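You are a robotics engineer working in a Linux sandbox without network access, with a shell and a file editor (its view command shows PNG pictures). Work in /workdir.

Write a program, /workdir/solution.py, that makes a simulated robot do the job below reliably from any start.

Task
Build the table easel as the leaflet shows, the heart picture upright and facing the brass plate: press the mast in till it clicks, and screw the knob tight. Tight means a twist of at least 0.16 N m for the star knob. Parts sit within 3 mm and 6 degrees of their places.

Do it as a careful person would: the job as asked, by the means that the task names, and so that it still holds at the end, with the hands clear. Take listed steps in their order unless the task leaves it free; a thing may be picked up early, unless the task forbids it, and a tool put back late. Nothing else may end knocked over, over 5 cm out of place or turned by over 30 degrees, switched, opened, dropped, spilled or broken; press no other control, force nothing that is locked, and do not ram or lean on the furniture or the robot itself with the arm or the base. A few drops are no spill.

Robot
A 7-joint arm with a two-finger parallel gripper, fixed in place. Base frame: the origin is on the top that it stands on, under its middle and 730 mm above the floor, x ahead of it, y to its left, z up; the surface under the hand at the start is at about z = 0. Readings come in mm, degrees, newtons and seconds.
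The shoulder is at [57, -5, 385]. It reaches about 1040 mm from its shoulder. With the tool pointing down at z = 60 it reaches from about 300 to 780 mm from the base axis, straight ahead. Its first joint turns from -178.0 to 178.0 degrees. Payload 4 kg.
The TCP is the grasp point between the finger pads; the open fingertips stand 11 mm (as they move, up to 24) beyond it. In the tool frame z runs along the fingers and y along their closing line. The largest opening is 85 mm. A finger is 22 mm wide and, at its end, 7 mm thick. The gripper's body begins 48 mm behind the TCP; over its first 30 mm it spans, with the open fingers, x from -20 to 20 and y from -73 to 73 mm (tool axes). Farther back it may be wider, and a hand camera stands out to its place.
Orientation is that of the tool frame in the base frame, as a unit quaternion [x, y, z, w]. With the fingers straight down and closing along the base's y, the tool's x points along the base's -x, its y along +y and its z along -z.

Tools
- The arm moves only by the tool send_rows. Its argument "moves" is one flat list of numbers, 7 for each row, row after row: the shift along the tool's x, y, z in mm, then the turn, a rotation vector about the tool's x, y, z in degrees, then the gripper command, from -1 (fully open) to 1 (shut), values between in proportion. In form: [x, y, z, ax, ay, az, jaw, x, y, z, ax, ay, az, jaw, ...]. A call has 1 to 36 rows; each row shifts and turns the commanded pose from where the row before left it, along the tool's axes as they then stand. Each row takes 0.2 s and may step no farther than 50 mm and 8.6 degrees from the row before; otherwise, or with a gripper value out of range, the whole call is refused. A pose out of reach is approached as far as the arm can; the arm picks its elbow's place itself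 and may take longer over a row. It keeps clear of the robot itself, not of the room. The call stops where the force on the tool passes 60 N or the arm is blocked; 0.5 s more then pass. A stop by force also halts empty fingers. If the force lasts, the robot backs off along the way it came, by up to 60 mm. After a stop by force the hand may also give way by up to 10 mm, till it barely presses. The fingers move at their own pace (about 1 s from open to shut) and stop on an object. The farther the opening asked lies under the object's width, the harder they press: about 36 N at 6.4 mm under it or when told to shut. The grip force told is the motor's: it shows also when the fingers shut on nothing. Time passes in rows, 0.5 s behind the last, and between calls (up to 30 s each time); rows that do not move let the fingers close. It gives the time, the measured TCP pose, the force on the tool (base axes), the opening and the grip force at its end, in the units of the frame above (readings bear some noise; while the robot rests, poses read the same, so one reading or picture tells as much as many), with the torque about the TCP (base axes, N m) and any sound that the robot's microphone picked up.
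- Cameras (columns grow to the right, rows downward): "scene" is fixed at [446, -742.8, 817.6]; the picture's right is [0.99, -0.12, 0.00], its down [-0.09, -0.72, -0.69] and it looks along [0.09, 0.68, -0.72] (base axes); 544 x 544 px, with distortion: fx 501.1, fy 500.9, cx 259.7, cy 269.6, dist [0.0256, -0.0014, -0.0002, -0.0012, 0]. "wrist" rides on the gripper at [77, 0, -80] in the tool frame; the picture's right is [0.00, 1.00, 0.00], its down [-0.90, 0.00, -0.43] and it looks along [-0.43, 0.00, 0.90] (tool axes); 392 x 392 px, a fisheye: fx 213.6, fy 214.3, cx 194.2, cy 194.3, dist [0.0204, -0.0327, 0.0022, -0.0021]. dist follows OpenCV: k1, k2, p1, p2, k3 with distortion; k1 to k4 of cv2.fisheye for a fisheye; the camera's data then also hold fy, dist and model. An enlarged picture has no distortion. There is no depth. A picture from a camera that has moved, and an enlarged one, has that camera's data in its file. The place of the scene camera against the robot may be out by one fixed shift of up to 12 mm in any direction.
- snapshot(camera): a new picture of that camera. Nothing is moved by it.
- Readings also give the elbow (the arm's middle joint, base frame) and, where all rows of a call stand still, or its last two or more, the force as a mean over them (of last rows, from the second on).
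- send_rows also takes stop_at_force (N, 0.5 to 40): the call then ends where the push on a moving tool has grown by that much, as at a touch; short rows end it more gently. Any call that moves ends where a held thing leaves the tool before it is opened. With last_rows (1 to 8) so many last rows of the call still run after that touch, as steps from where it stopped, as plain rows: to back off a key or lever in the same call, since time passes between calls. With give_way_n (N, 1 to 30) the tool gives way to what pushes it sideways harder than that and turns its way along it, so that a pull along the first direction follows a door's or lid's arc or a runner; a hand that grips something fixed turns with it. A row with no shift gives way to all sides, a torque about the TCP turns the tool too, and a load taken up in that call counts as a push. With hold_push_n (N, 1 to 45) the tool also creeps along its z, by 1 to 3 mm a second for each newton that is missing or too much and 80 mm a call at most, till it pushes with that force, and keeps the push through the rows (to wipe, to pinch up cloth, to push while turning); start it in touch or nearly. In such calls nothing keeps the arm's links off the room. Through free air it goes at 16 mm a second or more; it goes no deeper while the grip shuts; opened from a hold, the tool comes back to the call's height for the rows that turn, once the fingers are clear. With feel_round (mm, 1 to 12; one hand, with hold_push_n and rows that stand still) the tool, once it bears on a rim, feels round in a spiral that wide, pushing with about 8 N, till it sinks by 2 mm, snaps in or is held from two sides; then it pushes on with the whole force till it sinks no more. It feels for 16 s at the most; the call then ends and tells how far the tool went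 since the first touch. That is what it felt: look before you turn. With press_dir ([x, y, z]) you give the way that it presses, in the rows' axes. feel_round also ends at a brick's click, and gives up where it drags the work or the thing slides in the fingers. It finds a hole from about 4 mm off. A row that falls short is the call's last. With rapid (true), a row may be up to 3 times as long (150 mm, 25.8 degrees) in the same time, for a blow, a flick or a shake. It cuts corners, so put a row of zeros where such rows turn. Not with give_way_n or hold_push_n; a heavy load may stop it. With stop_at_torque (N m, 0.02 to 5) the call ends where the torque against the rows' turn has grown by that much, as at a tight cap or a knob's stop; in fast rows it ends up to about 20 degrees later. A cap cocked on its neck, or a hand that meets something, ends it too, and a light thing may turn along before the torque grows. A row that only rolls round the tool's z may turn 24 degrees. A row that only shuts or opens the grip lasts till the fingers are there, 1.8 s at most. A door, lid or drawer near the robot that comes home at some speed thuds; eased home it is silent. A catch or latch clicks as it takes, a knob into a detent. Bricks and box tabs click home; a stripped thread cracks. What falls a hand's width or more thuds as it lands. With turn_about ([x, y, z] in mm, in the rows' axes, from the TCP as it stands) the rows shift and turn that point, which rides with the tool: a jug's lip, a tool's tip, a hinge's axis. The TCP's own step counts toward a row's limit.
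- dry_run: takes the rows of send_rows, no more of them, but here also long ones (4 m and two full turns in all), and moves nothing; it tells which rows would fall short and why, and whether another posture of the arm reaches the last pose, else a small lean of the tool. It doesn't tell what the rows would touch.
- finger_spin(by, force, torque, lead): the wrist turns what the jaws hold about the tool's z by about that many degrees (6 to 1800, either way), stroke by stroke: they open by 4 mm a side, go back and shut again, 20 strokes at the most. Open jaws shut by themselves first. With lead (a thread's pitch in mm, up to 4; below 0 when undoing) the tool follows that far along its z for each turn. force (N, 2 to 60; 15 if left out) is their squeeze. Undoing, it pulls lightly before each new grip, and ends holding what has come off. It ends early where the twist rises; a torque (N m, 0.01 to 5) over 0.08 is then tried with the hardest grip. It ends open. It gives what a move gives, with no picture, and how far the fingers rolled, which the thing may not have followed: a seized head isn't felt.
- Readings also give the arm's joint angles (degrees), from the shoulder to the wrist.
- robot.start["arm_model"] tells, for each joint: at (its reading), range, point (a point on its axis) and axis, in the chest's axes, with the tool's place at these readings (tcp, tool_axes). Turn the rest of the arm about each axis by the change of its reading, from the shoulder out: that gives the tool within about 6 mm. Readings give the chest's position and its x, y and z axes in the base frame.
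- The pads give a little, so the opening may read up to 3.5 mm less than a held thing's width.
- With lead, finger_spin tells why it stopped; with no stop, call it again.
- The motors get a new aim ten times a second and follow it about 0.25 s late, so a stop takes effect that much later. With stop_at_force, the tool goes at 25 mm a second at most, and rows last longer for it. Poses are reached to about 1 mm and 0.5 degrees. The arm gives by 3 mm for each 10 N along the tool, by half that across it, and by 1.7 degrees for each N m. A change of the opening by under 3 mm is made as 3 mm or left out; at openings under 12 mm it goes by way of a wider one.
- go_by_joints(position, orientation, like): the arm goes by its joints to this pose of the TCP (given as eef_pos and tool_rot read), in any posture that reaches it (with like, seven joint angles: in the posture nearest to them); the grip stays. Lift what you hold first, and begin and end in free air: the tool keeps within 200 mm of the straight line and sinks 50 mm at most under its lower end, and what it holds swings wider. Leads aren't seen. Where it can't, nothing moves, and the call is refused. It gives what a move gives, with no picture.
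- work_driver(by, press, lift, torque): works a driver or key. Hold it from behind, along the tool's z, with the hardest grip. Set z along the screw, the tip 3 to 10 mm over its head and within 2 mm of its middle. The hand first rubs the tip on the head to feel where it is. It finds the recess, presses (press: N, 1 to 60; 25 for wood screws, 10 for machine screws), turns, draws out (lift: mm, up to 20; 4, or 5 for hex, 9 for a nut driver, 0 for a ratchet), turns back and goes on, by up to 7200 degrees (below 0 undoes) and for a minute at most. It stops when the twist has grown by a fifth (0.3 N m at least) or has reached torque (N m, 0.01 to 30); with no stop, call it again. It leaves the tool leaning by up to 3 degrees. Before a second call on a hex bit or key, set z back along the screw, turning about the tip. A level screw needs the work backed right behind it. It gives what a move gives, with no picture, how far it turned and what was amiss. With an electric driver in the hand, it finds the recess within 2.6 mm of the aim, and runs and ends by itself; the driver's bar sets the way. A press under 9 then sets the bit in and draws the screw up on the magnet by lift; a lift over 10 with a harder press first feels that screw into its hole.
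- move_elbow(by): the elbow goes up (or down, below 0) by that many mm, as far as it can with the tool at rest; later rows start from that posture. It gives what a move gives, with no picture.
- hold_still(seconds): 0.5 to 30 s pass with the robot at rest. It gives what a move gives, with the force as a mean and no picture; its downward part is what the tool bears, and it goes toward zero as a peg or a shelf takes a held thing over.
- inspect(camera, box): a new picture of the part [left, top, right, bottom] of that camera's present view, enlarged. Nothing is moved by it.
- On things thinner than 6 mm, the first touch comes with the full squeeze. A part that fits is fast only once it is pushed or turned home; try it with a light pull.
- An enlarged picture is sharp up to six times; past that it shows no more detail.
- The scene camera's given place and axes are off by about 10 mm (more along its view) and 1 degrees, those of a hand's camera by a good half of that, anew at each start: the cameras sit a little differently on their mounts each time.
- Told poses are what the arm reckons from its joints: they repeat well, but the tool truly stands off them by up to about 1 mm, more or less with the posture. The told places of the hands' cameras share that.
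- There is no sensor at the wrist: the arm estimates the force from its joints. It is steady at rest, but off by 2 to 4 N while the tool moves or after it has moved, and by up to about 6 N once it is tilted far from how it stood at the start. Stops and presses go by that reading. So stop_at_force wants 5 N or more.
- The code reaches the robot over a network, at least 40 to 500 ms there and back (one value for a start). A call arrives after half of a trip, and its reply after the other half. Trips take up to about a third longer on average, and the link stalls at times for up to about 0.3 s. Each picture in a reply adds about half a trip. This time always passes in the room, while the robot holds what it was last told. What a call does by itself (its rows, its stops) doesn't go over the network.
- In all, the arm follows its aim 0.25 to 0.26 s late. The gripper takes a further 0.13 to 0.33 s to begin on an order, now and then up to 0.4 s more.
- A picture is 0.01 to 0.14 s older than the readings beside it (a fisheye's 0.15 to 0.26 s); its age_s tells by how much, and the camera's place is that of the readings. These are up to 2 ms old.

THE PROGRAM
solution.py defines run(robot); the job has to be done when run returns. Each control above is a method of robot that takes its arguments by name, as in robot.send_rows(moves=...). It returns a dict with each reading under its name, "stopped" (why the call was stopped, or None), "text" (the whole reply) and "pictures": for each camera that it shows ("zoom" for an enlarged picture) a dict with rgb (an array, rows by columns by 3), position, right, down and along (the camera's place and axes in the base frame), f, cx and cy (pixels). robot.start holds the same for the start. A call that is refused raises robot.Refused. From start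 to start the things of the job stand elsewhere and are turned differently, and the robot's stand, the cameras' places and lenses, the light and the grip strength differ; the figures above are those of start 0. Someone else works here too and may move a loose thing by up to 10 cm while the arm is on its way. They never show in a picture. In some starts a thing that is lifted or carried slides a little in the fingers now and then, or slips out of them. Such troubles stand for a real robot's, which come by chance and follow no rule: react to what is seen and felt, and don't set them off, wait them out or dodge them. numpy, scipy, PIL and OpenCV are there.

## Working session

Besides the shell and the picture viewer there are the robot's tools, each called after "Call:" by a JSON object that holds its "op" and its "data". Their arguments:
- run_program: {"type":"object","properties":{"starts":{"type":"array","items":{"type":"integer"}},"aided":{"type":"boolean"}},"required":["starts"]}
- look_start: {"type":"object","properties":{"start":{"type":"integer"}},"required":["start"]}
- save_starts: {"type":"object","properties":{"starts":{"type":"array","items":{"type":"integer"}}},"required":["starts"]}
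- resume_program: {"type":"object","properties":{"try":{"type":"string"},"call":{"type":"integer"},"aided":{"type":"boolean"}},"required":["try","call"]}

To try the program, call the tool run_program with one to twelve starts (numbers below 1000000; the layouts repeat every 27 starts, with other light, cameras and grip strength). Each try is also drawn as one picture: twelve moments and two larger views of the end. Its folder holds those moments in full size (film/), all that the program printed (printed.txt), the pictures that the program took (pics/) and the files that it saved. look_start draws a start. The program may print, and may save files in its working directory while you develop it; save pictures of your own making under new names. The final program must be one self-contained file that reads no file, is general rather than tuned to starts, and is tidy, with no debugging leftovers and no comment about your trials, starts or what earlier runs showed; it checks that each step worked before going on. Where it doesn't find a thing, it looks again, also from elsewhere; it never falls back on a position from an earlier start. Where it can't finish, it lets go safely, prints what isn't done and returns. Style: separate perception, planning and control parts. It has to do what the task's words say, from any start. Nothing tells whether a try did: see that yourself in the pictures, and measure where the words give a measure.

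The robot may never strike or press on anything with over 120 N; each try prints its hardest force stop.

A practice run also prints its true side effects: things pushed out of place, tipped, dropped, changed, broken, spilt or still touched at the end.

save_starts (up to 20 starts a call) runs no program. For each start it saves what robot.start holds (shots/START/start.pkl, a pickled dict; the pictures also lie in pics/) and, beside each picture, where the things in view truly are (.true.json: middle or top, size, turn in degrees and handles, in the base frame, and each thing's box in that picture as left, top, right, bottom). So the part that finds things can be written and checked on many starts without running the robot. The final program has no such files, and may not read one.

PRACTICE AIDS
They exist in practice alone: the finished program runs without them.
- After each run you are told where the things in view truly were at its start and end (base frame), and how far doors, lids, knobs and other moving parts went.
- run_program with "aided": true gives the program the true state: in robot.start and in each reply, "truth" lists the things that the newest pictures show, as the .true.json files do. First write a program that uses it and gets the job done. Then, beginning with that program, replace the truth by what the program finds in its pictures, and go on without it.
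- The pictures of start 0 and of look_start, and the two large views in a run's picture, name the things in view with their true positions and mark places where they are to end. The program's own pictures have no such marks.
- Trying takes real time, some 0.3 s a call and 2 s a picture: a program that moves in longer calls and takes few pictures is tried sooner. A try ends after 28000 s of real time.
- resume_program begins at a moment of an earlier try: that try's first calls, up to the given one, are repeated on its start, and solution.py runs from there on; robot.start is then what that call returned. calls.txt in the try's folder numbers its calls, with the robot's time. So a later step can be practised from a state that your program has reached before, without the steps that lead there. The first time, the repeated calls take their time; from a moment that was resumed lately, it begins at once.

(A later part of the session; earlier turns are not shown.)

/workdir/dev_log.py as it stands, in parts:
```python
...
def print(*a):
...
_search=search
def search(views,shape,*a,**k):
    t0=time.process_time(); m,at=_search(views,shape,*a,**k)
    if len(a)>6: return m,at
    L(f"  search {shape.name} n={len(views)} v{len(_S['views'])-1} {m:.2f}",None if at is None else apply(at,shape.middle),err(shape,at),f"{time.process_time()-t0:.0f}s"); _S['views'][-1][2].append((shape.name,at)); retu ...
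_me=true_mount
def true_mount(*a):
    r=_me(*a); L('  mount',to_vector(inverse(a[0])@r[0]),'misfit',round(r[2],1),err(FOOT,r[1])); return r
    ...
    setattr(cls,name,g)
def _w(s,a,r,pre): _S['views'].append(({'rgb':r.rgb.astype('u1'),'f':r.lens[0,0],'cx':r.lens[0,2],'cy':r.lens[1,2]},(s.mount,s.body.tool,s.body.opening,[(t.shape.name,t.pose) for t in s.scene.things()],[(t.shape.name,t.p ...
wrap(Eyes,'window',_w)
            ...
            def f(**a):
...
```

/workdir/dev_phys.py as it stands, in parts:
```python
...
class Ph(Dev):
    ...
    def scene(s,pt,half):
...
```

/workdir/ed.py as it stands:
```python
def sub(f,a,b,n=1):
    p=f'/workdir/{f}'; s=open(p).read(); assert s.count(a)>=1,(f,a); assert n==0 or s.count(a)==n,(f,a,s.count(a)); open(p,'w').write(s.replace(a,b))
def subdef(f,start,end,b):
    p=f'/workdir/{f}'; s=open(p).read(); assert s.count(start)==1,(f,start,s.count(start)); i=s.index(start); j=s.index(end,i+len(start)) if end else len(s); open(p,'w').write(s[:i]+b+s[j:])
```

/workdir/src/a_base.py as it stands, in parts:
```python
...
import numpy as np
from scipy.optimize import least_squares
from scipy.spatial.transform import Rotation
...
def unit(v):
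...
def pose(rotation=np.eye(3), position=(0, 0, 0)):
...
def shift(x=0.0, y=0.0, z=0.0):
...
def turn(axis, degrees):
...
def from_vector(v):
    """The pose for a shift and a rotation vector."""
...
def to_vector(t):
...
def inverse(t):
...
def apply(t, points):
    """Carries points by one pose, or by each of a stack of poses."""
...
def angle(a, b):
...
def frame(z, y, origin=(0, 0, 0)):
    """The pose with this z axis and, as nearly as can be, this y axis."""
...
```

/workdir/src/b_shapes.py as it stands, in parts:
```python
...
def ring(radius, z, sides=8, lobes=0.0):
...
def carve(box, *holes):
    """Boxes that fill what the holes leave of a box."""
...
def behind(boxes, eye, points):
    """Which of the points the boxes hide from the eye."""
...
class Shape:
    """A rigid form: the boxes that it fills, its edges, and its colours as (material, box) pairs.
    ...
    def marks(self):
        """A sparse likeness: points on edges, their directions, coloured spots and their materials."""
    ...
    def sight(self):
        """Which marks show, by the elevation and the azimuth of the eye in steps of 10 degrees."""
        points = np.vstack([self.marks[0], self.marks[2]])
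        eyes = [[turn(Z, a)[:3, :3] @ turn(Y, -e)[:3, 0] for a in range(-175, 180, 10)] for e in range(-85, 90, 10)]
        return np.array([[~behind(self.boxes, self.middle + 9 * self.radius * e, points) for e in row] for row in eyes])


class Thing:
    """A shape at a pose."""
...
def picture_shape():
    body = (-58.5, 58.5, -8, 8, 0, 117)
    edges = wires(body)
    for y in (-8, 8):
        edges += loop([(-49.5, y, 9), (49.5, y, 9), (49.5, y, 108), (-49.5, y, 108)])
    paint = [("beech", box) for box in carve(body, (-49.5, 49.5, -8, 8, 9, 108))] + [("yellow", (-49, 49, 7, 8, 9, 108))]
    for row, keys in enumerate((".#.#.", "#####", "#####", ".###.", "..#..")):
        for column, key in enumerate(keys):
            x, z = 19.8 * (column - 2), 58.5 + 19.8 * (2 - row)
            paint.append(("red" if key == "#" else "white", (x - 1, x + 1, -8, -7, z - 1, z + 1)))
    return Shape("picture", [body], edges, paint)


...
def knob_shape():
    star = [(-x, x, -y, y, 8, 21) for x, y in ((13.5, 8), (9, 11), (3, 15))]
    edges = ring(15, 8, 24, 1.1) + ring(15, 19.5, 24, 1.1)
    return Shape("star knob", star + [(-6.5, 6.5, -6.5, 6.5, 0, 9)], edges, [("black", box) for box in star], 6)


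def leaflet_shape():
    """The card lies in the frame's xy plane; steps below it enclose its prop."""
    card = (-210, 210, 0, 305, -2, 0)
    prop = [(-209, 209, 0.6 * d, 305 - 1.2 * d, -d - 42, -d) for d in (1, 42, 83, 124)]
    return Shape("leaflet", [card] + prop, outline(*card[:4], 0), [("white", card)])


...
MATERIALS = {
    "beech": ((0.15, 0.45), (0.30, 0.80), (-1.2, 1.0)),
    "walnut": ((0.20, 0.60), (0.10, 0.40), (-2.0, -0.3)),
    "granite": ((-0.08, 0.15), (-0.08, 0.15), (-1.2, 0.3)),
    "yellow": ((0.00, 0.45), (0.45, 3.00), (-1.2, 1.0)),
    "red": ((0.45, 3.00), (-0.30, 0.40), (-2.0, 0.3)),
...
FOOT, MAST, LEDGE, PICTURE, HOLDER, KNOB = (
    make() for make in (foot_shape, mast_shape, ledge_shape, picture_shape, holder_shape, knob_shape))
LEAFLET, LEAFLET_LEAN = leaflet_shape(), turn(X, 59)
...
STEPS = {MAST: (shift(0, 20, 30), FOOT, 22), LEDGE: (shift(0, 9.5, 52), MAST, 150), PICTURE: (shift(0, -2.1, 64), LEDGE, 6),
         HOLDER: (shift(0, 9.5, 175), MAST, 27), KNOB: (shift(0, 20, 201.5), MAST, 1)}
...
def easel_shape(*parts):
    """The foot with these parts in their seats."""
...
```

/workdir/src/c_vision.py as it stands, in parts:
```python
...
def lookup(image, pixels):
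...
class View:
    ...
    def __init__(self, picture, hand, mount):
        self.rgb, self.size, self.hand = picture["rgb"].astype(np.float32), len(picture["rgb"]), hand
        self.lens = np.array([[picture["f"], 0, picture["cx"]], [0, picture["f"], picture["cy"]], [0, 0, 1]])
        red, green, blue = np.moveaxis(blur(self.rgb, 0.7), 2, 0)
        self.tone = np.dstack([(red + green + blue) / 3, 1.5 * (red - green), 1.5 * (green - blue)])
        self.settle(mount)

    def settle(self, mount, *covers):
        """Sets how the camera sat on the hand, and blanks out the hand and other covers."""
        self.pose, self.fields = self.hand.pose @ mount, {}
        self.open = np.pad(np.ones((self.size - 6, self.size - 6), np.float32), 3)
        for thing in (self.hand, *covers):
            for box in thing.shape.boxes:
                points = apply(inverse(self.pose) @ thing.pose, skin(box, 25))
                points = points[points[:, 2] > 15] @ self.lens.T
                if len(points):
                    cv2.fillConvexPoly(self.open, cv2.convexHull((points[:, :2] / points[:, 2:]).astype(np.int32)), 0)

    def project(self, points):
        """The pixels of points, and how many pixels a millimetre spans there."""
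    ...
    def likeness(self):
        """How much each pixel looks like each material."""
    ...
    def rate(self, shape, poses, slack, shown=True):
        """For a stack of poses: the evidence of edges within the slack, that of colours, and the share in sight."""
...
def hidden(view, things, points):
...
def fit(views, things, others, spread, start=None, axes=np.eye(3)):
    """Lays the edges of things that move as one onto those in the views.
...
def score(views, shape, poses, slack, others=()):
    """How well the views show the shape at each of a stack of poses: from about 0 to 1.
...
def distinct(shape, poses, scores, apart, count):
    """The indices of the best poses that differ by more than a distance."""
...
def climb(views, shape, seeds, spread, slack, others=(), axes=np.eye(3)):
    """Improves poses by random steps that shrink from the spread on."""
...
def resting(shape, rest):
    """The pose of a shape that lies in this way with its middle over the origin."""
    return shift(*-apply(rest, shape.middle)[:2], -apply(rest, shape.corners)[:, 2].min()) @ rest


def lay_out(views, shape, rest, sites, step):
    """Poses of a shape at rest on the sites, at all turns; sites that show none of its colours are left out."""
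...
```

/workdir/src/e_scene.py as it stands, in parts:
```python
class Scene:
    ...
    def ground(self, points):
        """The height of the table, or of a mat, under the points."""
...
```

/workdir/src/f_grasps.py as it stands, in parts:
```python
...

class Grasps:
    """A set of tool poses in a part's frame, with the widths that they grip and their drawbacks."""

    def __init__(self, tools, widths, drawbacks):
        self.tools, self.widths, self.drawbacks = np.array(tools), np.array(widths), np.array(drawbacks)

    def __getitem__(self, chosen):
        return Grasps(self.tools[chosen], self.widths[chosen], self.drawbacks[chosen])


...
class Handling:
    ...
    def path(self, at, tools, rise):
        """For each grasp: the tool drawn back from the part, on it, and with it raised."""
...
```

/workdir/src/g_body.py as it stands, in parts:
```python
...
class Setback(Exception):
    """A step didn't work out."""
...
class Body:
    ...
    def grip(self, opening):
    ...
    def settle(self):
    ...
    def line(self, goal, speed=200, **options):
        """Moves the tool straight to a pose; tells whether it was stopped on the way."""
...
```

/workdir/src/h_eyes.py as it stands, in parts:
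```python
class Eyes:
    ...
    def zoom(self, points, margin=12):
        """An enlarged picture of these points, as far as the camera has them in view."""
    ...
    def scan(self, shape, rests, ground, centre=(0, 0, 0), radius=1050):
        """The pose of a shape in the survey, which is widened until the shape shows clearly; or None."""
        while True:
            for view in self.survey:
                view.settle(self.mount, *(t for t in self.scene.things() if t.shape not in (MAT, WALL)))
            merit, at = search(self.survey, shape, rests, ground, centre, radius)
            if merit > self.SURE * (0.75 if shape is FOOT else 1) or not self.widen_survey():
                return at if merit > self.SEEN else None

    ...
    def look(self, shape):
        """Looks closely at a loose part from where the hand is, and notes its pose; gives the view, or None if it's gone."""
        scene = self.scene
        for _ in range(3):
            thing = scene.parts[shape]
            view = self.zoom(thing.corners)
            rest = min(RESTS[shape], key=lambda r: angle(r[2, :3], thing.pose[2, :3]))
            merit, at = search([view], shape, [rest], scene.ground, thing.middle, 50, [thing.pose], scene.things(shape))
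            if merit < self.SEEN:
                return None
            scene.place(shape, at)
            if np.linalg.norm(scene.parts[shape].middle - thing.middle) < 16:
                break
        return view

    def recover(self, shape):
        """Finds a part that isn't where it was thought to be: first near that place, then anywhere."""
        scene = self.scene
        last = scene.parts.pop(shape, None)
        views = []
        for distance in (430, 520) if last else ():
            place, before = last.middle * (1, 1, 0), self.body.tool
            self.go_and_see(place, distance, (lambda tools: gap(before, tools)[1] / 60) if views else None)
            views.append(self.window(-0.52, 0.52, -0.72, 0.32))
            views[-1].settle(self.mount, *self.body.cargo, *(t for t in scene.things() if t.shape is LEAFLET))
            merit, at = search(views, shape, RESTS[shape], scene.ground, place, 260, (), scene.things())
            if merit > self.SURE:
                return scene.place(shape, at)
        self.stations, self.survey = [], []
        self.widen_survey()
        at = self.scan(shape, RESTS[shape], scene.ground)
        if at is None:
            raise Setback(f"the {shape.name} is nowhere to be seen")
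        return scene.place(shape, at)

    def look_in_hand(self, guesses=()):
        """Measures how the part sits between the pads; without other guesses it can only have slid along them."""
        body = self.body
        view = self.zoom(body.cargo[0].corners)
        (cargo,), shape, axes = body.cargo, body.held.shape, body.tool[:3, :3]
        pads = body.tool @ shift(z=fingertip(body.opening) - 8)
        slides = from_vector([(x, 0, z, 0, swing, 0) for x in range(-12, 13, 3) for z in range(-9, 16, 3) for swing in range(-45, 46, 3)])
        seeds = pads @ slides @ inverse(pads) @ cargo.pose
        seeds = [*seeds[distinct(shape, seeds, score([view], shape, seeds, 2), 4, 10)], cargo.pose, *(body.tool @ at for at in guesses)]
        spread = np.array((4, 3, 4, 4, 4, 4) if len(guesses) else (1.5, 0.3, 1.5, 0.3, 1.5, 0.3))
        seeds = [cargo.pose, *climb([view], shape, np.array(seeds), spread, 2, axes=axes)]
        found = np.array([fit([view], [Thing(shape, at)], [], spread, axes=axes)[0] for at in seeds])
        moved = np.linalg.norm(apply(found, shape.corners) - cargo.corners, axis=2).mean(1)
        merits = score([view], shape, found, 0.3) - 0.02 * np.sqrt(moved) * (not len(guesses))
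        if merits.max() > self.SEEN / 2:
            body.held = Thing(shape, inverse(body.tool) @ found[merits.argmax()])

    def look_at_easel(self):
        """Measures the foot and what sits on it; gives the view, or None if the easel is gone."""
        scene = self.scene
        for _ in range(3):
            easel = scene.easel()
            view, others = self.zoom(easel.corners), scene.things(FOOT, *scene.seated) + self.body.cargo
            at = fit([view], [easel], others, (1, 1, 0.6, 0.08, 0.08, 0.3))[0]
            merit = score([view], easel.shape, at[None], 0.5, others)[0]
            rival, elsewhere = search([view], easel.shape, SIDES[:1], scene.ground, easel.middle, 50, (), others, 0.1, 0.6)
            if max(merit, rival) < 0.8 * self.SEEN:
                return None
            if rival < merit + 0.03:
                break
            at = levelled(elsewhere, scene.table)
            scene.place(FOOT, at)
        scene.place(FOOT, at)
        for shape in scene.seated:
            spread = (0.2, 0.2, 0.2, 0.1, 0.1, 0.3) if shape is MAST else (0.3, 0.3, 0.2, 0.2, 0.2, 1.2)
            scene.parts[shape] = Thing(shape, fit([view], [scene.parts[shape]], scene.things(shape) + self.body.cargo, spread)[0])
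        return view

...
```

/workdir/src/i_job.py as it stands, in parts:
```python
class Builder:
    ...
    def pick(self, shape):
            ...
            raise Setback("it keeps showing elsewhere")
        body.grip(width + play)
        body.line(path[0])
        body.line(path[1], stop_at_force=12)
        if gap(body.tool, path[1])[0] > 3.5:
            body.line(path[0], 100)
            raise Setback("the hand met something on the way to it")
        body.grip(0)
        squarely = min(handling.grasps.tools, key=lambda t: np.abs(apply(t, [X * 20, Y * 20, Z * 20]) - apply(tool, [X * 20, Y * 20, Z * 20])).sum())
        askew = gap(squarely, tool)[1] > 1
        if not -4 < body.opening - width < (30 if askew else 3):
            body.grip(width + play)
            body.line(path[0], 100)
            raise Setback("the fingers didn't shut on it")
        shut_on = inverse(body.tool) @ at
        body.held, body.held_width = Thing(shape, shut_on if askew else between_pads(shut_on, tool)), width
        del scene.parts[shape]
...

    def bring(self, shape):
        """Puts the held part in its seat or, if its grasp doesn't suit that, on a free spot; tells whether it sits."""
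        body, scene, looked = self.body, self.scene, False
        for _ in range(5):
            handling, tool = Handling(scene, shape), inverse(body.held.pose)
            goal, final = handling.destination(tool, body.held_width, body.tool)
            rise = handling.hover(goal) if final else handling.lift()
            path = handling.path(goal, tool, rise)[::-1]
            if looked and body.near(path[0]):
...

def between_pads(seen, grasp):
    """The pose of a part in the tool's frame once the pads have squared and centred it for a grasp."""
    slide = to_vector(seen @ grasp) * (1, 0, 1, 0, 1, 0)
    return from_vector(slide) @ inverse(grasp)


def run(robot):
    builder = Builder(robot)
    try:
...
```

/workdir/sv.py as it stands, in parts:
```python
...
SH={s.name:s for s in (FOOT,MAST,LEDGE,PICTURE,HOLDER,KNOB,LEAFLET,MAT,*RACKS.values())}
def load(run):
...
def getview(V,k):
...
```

View /workdir/v/sv.png

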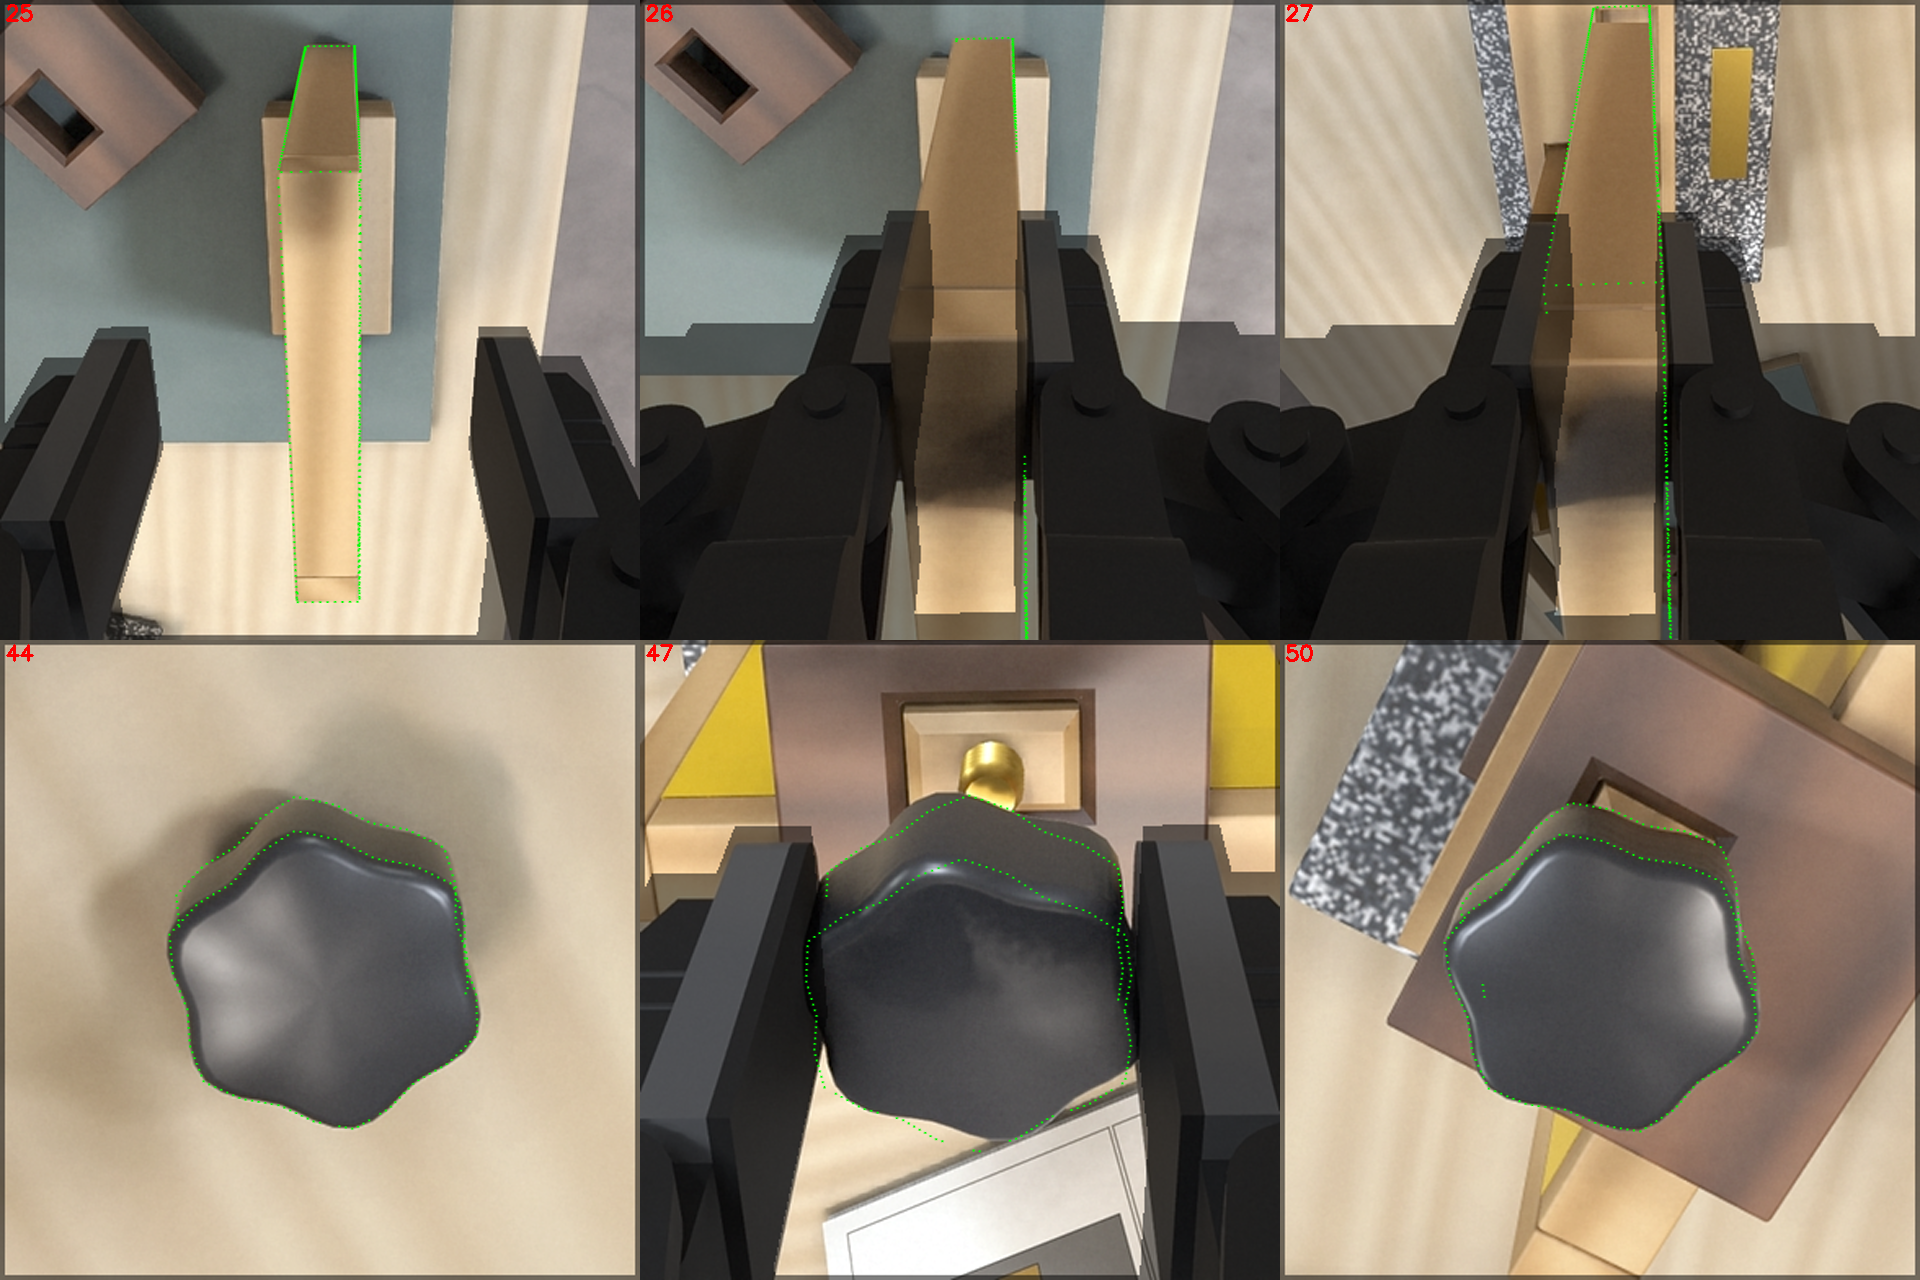

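```bash
cd /workdir && cat > e1.py <<'EOF'
from ed import *
A,B,C,E,F,G,H,I=['src/'+n+'.py' for n in 'a_base b_shapes c_vision e_scene f_grasps g_body h_eyes i_job'.split()]
sub(B,"(-209, 209, 0.6 * d, 305","(-209, 209, 0.6 * (d + 42), 305")
sub(C,"-apply(rest, shape.corners)[:, 2].min()) @ rest","-apply(rest, shape.points)[:, 2].min()) @ rest")
sub(B,"ring(15, 8, 24, 1.1) + ring(15, 19.5, 24, 1.1)","ring(15.2, 8, 24, 1.1) + ring(15.2, 19.5, 24, 1.1)")
sub(B,'''    paint = [("beech", box) for box in carve(body, (-49.5''','''    for x, z in ((58.5, 108), (-49.5, 117), (-58.5, 9), (49.5, 0)):
        edges.append(np.array([(x, -8, z), (x, 8, z)]))
    paint = [("beech", box) for box in carve(body, (-49.5''')
sub(B,'''in steps of 10 degrees."""''','''in steps of 10 degrees; not spots seen edge-on."""''')
sub(B,'''        return np.array([[~behind(self.boxes, self.middle + 9 * self.radius * e, points) for e in row] for row in eyes])
''','''        table = np.array([[~behind(self.boxes, self.middle + 9 * self.radius * e, points) for e in row] for row in eyes])
        spots = table[..., len(self.marks[0]):]
        spots &= minimum_filter(spots, (3, 3, 1), mode=("nearest", "wrap", "nearest"))
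        return table
''')
sub(A,"from scipy.optimize","from scipy.ndimage import minimum_filter\nfrom scipy.optimize")
sub(C,"self.settle(mount)","self.settle(mount, hand)")
sub(C,"and blanks out the hand and other covers","and blanks out the things that cover the view")
sub(C,"for thing in (self.hand, *covers):","for thing in covers:")
sub(H,"view.settle(self.mount, *(t","view.settle(self.mount, view.hand, *(t")
sub(H,"views[-1].settle(self.mount, ","views[-1].settle(self.mount, self.body.hand, ")
subdef(C,"def search(views","def true_mount",'''def search(views, shape, rests, ground, centre, radius, hints=(), others=(), tilt=5):
    """The best score and pose of a shape within the radius: flat on the ground or, if clearly so, off it by some tilt."""
    step = 3 + 0.12 * np.prod(shape.high - shape.low) ** (1 / 3)
    ticks = np.arange(-radius, radius + 1, step)
    sites = np.stack(np.meshgrid(centre[0] + ticks, centre[1] + ticks, 0.0), -1).reshape(-1, 3)
    sites = sites[np.linalg.norm((sites - centre)[:, :2], axis=1) <= radius]
    sites[:, 2] = ground(sites)
    flat = np.concatenate([lay_out(views, shape, rest, sites, step) for rest in rests])
    if not len(flat):
        return 0.0, None
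    flat = flat[distinct(shape, flat, score(views, shape, flat, 0.6 * step), 2 * step, 40)]
    found, swing = [], np.degrees(step / shape.radius) / 2
    for seeds, sag, lean, doubt in [(flat, 0, 0, 0)] + [(np.array([*hints, *flat]), 2, tilt, 0.04)] * (tilt > 0):
        for at in climb(views, shape, seeds, np.array([step / 2, step / 2, sag, lean, lean, swing]), 0.6 * step):
            at = fit(views, [Thing(shape, at)], list(others), (5, 5, 0.6 + sag, 0.15 + lean, 0.15 + lean, 3))[0]
            found.append((score(views, shape, at[None], 0.5, others)[0] - doubt, at))
    return max(found, key=lambda f: f[0])


def find_held(view, cargo, spread, guesses=()):
    """The best score and pose of a part between the pads; it may have slid along them or swung about their axis."""
    shape, hand, axes = cargo.shape, view.hand, view.hand.pose[:3, :3]
    fingers = [Thing(Shape("pads", hand.shape.boxes[[0, 1, 4, 5]]), hand.pose)]
    pads = hand.pose @ shift(z=hand.shape.high[2] - 8)
    slides = [(x, 0, z, 0, swing, 0) for x in range(-12, 13, 3) for z in range(-9, 16, 3) for swing in range(-45, 46, 3)]
    seeds = pads @ from_vector([np.zeros(6), *slides]) @ inverse(pads) @ cargo.pose

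    def doubt(poses):
        return 0.025 * np.sqrt(np.linalg.norm(apply(poses, shape.corners) - cargo.corners, axis=2).mean(1)) * (not guesses)

    seeds = seeds[distinct(shape, seeds, score([view], shape, seeds, 2, fingers) - doubt(seeds), 4, 12)]
    seeds = [cargo.pose, *climb([view], shape, np.array([cargo.pose, *guesses, *seeds]), spread, 2, fingers, axes)]
    found = np.array([fit([view], [Thing(shape, at)], fingers, spread, axes=axes)[0] for at in seeds])
    merits = score([view], shape, found, 0.3, fingers) - doubt(found)
    return merits.max(), found[merits.argmax()]


''')
subdef(H,"    def look_in_hand(","    def look_at_easel",'''    def look_in_hand(self, guesses=()):
        """Measures how the part sits between the pads; the guesses are poses in the tool's frame."""
        body, shape = self.body, self.body.held.shape
        view = self.zoom(body.cargo[0].corners)
        view.settle(self.mount)
        spread = (4, 3, 4, 4, 4, 4) if guesses else (1.5, 0.3, 1.5, 0.3, 1.5, 8 if shape is KNOB else 0.3)
        merit, at = find_held(view, body.cargo[0], np.array(spread), [body.tool @ guess for guess in guesses])
        if merit > self.SEEN / 2:
            body.held = Thing(shape, inverse(body.tool) @ at)

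''')
sub(H,"(), others, 0.1, 0.6)","(), others, 0)")
sub(H,"merit, at = search(self.survey, shape, rests, ground, centre, radius)","merit, at = search(self.survey, shape, rests, ground, centre, radius, tilt=5 if shape in STEPS else 0.7)")
sub(H,"[thing.pose], scene.things(shape))","[thing.pose], scene.things(shape),\n                               0.7 if shape is FOOT else 5)")
sub('dev_log.py',"if len(a)>6: return m,at","if len(a)>6 and a[6]==0: return m,at")
sub('dev_log.py',"[h.name for h in s.scene.seated]),[]))","([h.name for h in s.scene.seated],_S)),[]))")
sub('dev_log.py',"([h.name for h in s.scene.seated],_S))","([h.name for h in s.scene.seated],dict(_S['truth'])))")
EOF
python3 e1.py; cat > t4.py <<'EOF'
from sv import *
from lay import layout
for s in (0,13,22,15):
    V=load(f'015_start{s}'); vs=[getview(V,k)[0] for k in range(8)]
    m,at=search(vs,LEAFLET,[LEAFLET_LEAN],lambda p:0,(0,0,0),1050,tilt=.7); print(s,round(m,2),to_vector(at@inverse(LEAFLET_LEAN)))
V=load('015_start15')
for k in range(13,53):
    v,things,cargo,fits=getview(V,k); seated=[SH[n] for n in V[k][1][5]]
    if fits and fits[0].shape is FOOT:
        print(k,'easel',len(seated),v.rate(easel_shape(*seated),fits[0].pose[None],.5,~hidden(v,cargo,apply(fits[0].pose,np.vstack(easel_shape(*seated).marks[::2]))))[:,0])
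    elif cargo and k not in (27,):
        v.settle(V[k][1][0]); t0=time.time(); c=cargo[0]; m,at=find_held(v,c,np.array((1.5,.3,1.5,.3,1.5,8 if c.shape is KNOB else .3)))
        P=v.hand.pose@shift(z=v.hand.shape.high[2]-8)
        print(k,'held',c.shape.name,round(m,2),to_vector(inverse(P)@at@inverse(c.pose)@P),round(angle(at[:3,2],Z),1),v.rate(c.shape,at[None],.3)[:,0],round(time.time()-t0,1))
    elif fits: print(k,fits[0].shape.name,v.rate(fits[0].shape,fits[0].pose[None],.5)[:,0])
EOF
export OMP_NUM_THREADS=1 OPENBLAS_NUM_THREADS=1; python3 t4.py
```

```text
0 0.51 [426.39 150.97  -0.29   0.31   0.29  45.05]
13 0.46 [473.38 174.83   1.15   0.03   0.15  47.12]
22 0.47 [ 437.61 -257.42    0.78   -0.      1.65  135.13]
15 0.5 [ 424.65  138.82    0.59   -0.15   -0.17 -171.58]
13 held mast 0.43 [-0.3  -0.35  0.57 -0.26  0.6  -0.72] 0.2 [0.6  0.86 1.  ] 0.2
14 held mast 0.4 [ 0.03  0.03  0.01  0.06  0.05 -0.11] 0.2 [0.54 0.86 1.  ] 0.2
15 easel 0 [0.39 0.36 0.93]
16 held mast 0.4 [ 0.06  0.01  0.19  0.17  0.26 -0.26] 0.5 [0.54 0.86 1.  ] 0.2
17 easel 0 [0.44 0.39 1.  ]
18 mast [0.6  0.86 1.  ]
19 ledge [0.68 0.8  1.  ]
20 held ledge 0.39 [-0.27 -0.22 -0.19 -0.35  0.01 -0.39] 0.1 [0.56 0.8  1.  ] 0.3
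21 held ledge 0.37 [-0.28 -0.05  0.63 -0.13  3.56  0.17] 3.3 [0.58 0.8  1.  ] 0.2
22 easel 1 [0.39 0.71 0.89]
23 easel 1 [0.29 0.77 0.92]
24 ledge [0.51 0.8  1.  ]
25 picture [0.55 0.93 1.  ]
26 held picture 0.31 [ 0.55 -0.07 -1.28 -0.58  0.53 -1.07] 0.8 [0.38 0.71 0.8 ] 0.2
27 picture [0.2  0.39 0.42]
28 easel 2 [0.31 0.4  0.56]
29 easel 2 [0.42 0.83 1.  ]
30 picture [0.68 0.93 1.  ]
31 top holder [0.76 0.42 1.  ]
32 top holder [0.79 0.78 1.  ]
33 held top holder 0.52 [ 0.04 -0.19 -0.06 -0.1  -0.09 -0.16] 0.4 [0.67 0.89 1.  ] 0.3
34 held top holder 0.46 [-0.25  0.1   2.96  0.14 -0.09  0.27] 0.7 [0.64 0.89 1.  ] 0.3
35 easel 3 [0.31 0.61 0.78]
36 easel 3 [0.29 0.55 1.  ]
37 top holder [0.66 0.91 1.  ]
38 star knob [0.74 0.97 1.  ]
39 star knob [0.09 0.13 0.49]
40 star knob [0.61 0.96 1.  ]
41 star knob [0.7  0.97 1.  ]
42 held star knob 0.32 [-1.96 -0.77  2.67 -1.07 -0.22 -1.87] 2.1 [0.46 0.92 1.  ] 0.3
43 held star knob 0.3 [-1.56  0.02  2.06  0.35 -0.87 -7.67] 3.0 [0.44 0.92 1.  ] 0.3
44 star knob [0.72 0.81 1.  ]
45 held star knob 0.36 [-1.28 -0.09  3.01 -0.06  1.93  0.5 ] 2.4 [0.51 0.93 1.  ] 0.3
46 held star knob 0.42 [-2.64 -0.38  3.36 -0.96 -8.   -8.25] 7.8 [0.59 0.94 1.  ] 0.3
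47 held star knob 0.44 [  0.63   0.06  -0.34  -0.46   2.33 -11.57] 2.8 [0.59 0.97 1.  ] 0.3
48 easel 4 [0.33 0.77 0.93]
49 easel 4 [0.31 0.85 1.  ]
50 star knob [0.68 0.85 1.  ]
51 star knob [0.73 0.84 1.  ]
52 held star knob 0.32 [-1.04 -0.15  2.83 -0.35  6.95 -0.71] 4.6 [0.52 0.92 1.  ] 0.3
```

```bash
cd /workdir && cat > e1.py <<'EOF'
from ed import *
A,B,C,E,F,G,H,I=['src/'+n+'.py' for n in 'a_base b_shapes c_vision e_scene f_grasps g_body h_eyes i_job'.split()]
subdef(C,"def find_held(","def true_mount",'''def find_held(view, cargo):
    """The best score and pose of a part between the pads; it may have slid along them or swung about their axis."""
    shape, hand, axes = cargo.shape, view.hand, view.hand.pose[:3, :3]
    fingers = [Thing(Shape("pads", hand.shape.boxes[[0, 1, 4, 5]]), hand.pose)]
    pads, spin = hand.pose @ shift(z=hand.shape.high[2] - 8), 10 * (shape is KNOB)
    slides = [(x, 0, z, 0, swing, 0) for x in range(-12, 13, 3) for z in range(-9, 16, 3) for swing in range(-45, 46, 3)]
    seeds = pads @ from_vector([np.zeros(6), *slides]) @ inverse(pads) @ cargo.pose

    def doubt(poses):
        spine = shape.corners * ((0, 0, 1) if spin else 1)
        return 0.025 * np.sqrt(np.linalg.norm(apply(poses, spine) - apply(cargo.pose, spine), axis=2).mean(1))

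    seeds = seeds[distinct(shape, seeds, score([view], shape, seeds, 2, fingers) - doubt(seeds), 4, 12)]
    seeds = [cargo.pose, *climb([view], shape, np.array([cargo.pose, *seeds]), np.array((1.5, 0, 1.5, 0, 1.5, spin)), 2, fingers, axes)]
    spread = (1.5, 0.4, 1.5, 0.06, 1.5, 0.06 + spin)
    found = np.array([fit([view], [Thing(shape, at)], fingers, spread, axes=axes)[0] for at in seeds])
    merits = score([view], shape, found, 0.3, fingers) - doubt(found)
    return merits.max(), found[merits.argmax()]


''')
subdef(H,"    def look_in_hand(","    def look_at_easel",'''    def look_in_hand(self):
        """Measures how the part sits between the pads."""
        body, shape = self.body, self.body.held.shape
        view = self.zoom(body.cargo[0].corners)
        view.settle(self.mount)
        merit, at = find_held(view, Thing(shape, body.tool @ between_pads(shape, body.held.pose)))
        if merit > self.SEEN / 2:
            body.held = Thing(shape, inverse(body.tool) @ at)

''')
subdef(I,"def between_pads","def run(","")
sub(F,"class Grasps:",'''def between_pads(shape, seen):
    """The pose of a part in the tool's frame once the pads have squared and centred it."""
    axes = [seen[:3, :3] @ np.cross(Z, np.cross(seen[1, :3], Z))] if shape is KNOB else [*seen[:3, :3].T, *-seen[:3, :3].T]
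    closing = unit(max(axes, key=lambda axis: axis[1]))
    squared = turn(unit(np.cross(closing, Y)), angle(closing, Y)) @ pose(seen[:3, :3])
    pivot = apply(inverse(seen), (0, 0, 12))
    squared = shift(*(0, 0, 12) - apply(squared, pivot)) @ squared
    return shift(y=-apply(squared, shape.middle)[1]) @ squared


class Grasps:''')
subdef(I,"        squarely = min(","    def bring",'''        if not -4 < body.opening - width < 3:
            body.grip(width + play)
            body.line(path[0], 100)
            raise Setback("the fingers didn't shut on it")
        body.held, body.held_width = Thing(shape, between_pads(shape, inverse(body.tool) @ at)), width
        del scene.parts[shape]
        body.line(path[2], 80)
        self.eyes.look_in_hand()

''')
EOF
python3 e1.py; cat > t4.py <<'EOF'
from sv import *
for run,ks in (('015_start15',(9,11,15,17,29)),('015_start22',(9,11,15,17))):
  V=load(run)
  for k in ks:
    v,things,cargo,fits=getview(V,k); F=fits[0].pose; sh=easel_shape(*[SH[n] for n in V[k][1][5]])
    _,_,spots,mat=sh.marks; P=apply(F,spots); vis=~hidden(v,[Thing(sh,F)]+cargo,P); px=v.project(P)[0]; vis&=lookup(v.open,px[None])[0]>.9
    print(run,k,*[f"{list(MATERIALS)[m]} {np.median(lookup(v.colours,px[None])[0][vis&(mat==m)],0)} {lookup(v.likeness[m],px[None])[0][vis&(mat==m)].mean():.2f}" for m in np.unique(mat) if (vis&(mat==m)).any()])
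EOF
export OMP_NUM_THREADS=1 OPENBLAS_NUM_THREADS=1; python3 t4.py;  python3 sv.py 015_start15 15 17 22 28 35 36
```

```text
015_start15 9 walnut [ 0.19  0.11 -0.86] 0.72 granite [-0.   -0.02 -0.12] 1.00 yellow [ 0.12  0.45 -0.18] 0.63
015_start15 11 walnut [ 0.21  0.12 -0.89] 0.85 granite [ 0.02 -0.01 -0.29] 1.00 yellow [ 0.16  0.42 -0.44] 0.66
015_start15 15 walnut [ 0.22  0.13 -1.02] 0.77 granite [-0.   -0.01 -0.07] 1.00 yellow [0.   0.1  0.01] 0.00
015_start15 17 walnut [ 0.24  0.23 -1.06] 0.80 granite [ 0.  -0.  -0.2] 1.00 yellow [ 0.03  0.1  -0.02] 0.00
015_start15 29 beech [ 0.3   0.42 -0.72] 0.88 walnut [ 0.17  0.21 -0.5 ] 0.61 granite [ 0.04  0.03 -0.5 ] 1.00 yellow [ 0.16  0.41 -0.51] 0.69
015_start22 9 walnut [ 0.26  0.18 -0.75] 0.83 granite [ 0.01  0.04 -0.16] 1.00 yellow [ 0.06  0.38 -0.06] 0.51
015_start22 11 walnut [ 0.14  0.11 -0.9 ] 0.44 granite [ 0.08  0.14 -0.49] 0.94 yellow [ 0.02  0.11 -0.09] 0.09
015_start22 15 walnut [ 0.2   0.14 -0.77] 0.95 granite [ 0.03  0.06 -0.33] 0.91 yellow [ 0.12  0.37 -0.36] 0.59
015_start22 17 walnut [ 0.22  0.27 -0.51] 0.75 granite [-0.    0.02  0.04] 1.00 yellow [ 0.25  0.48 -0.48] 0.64
```

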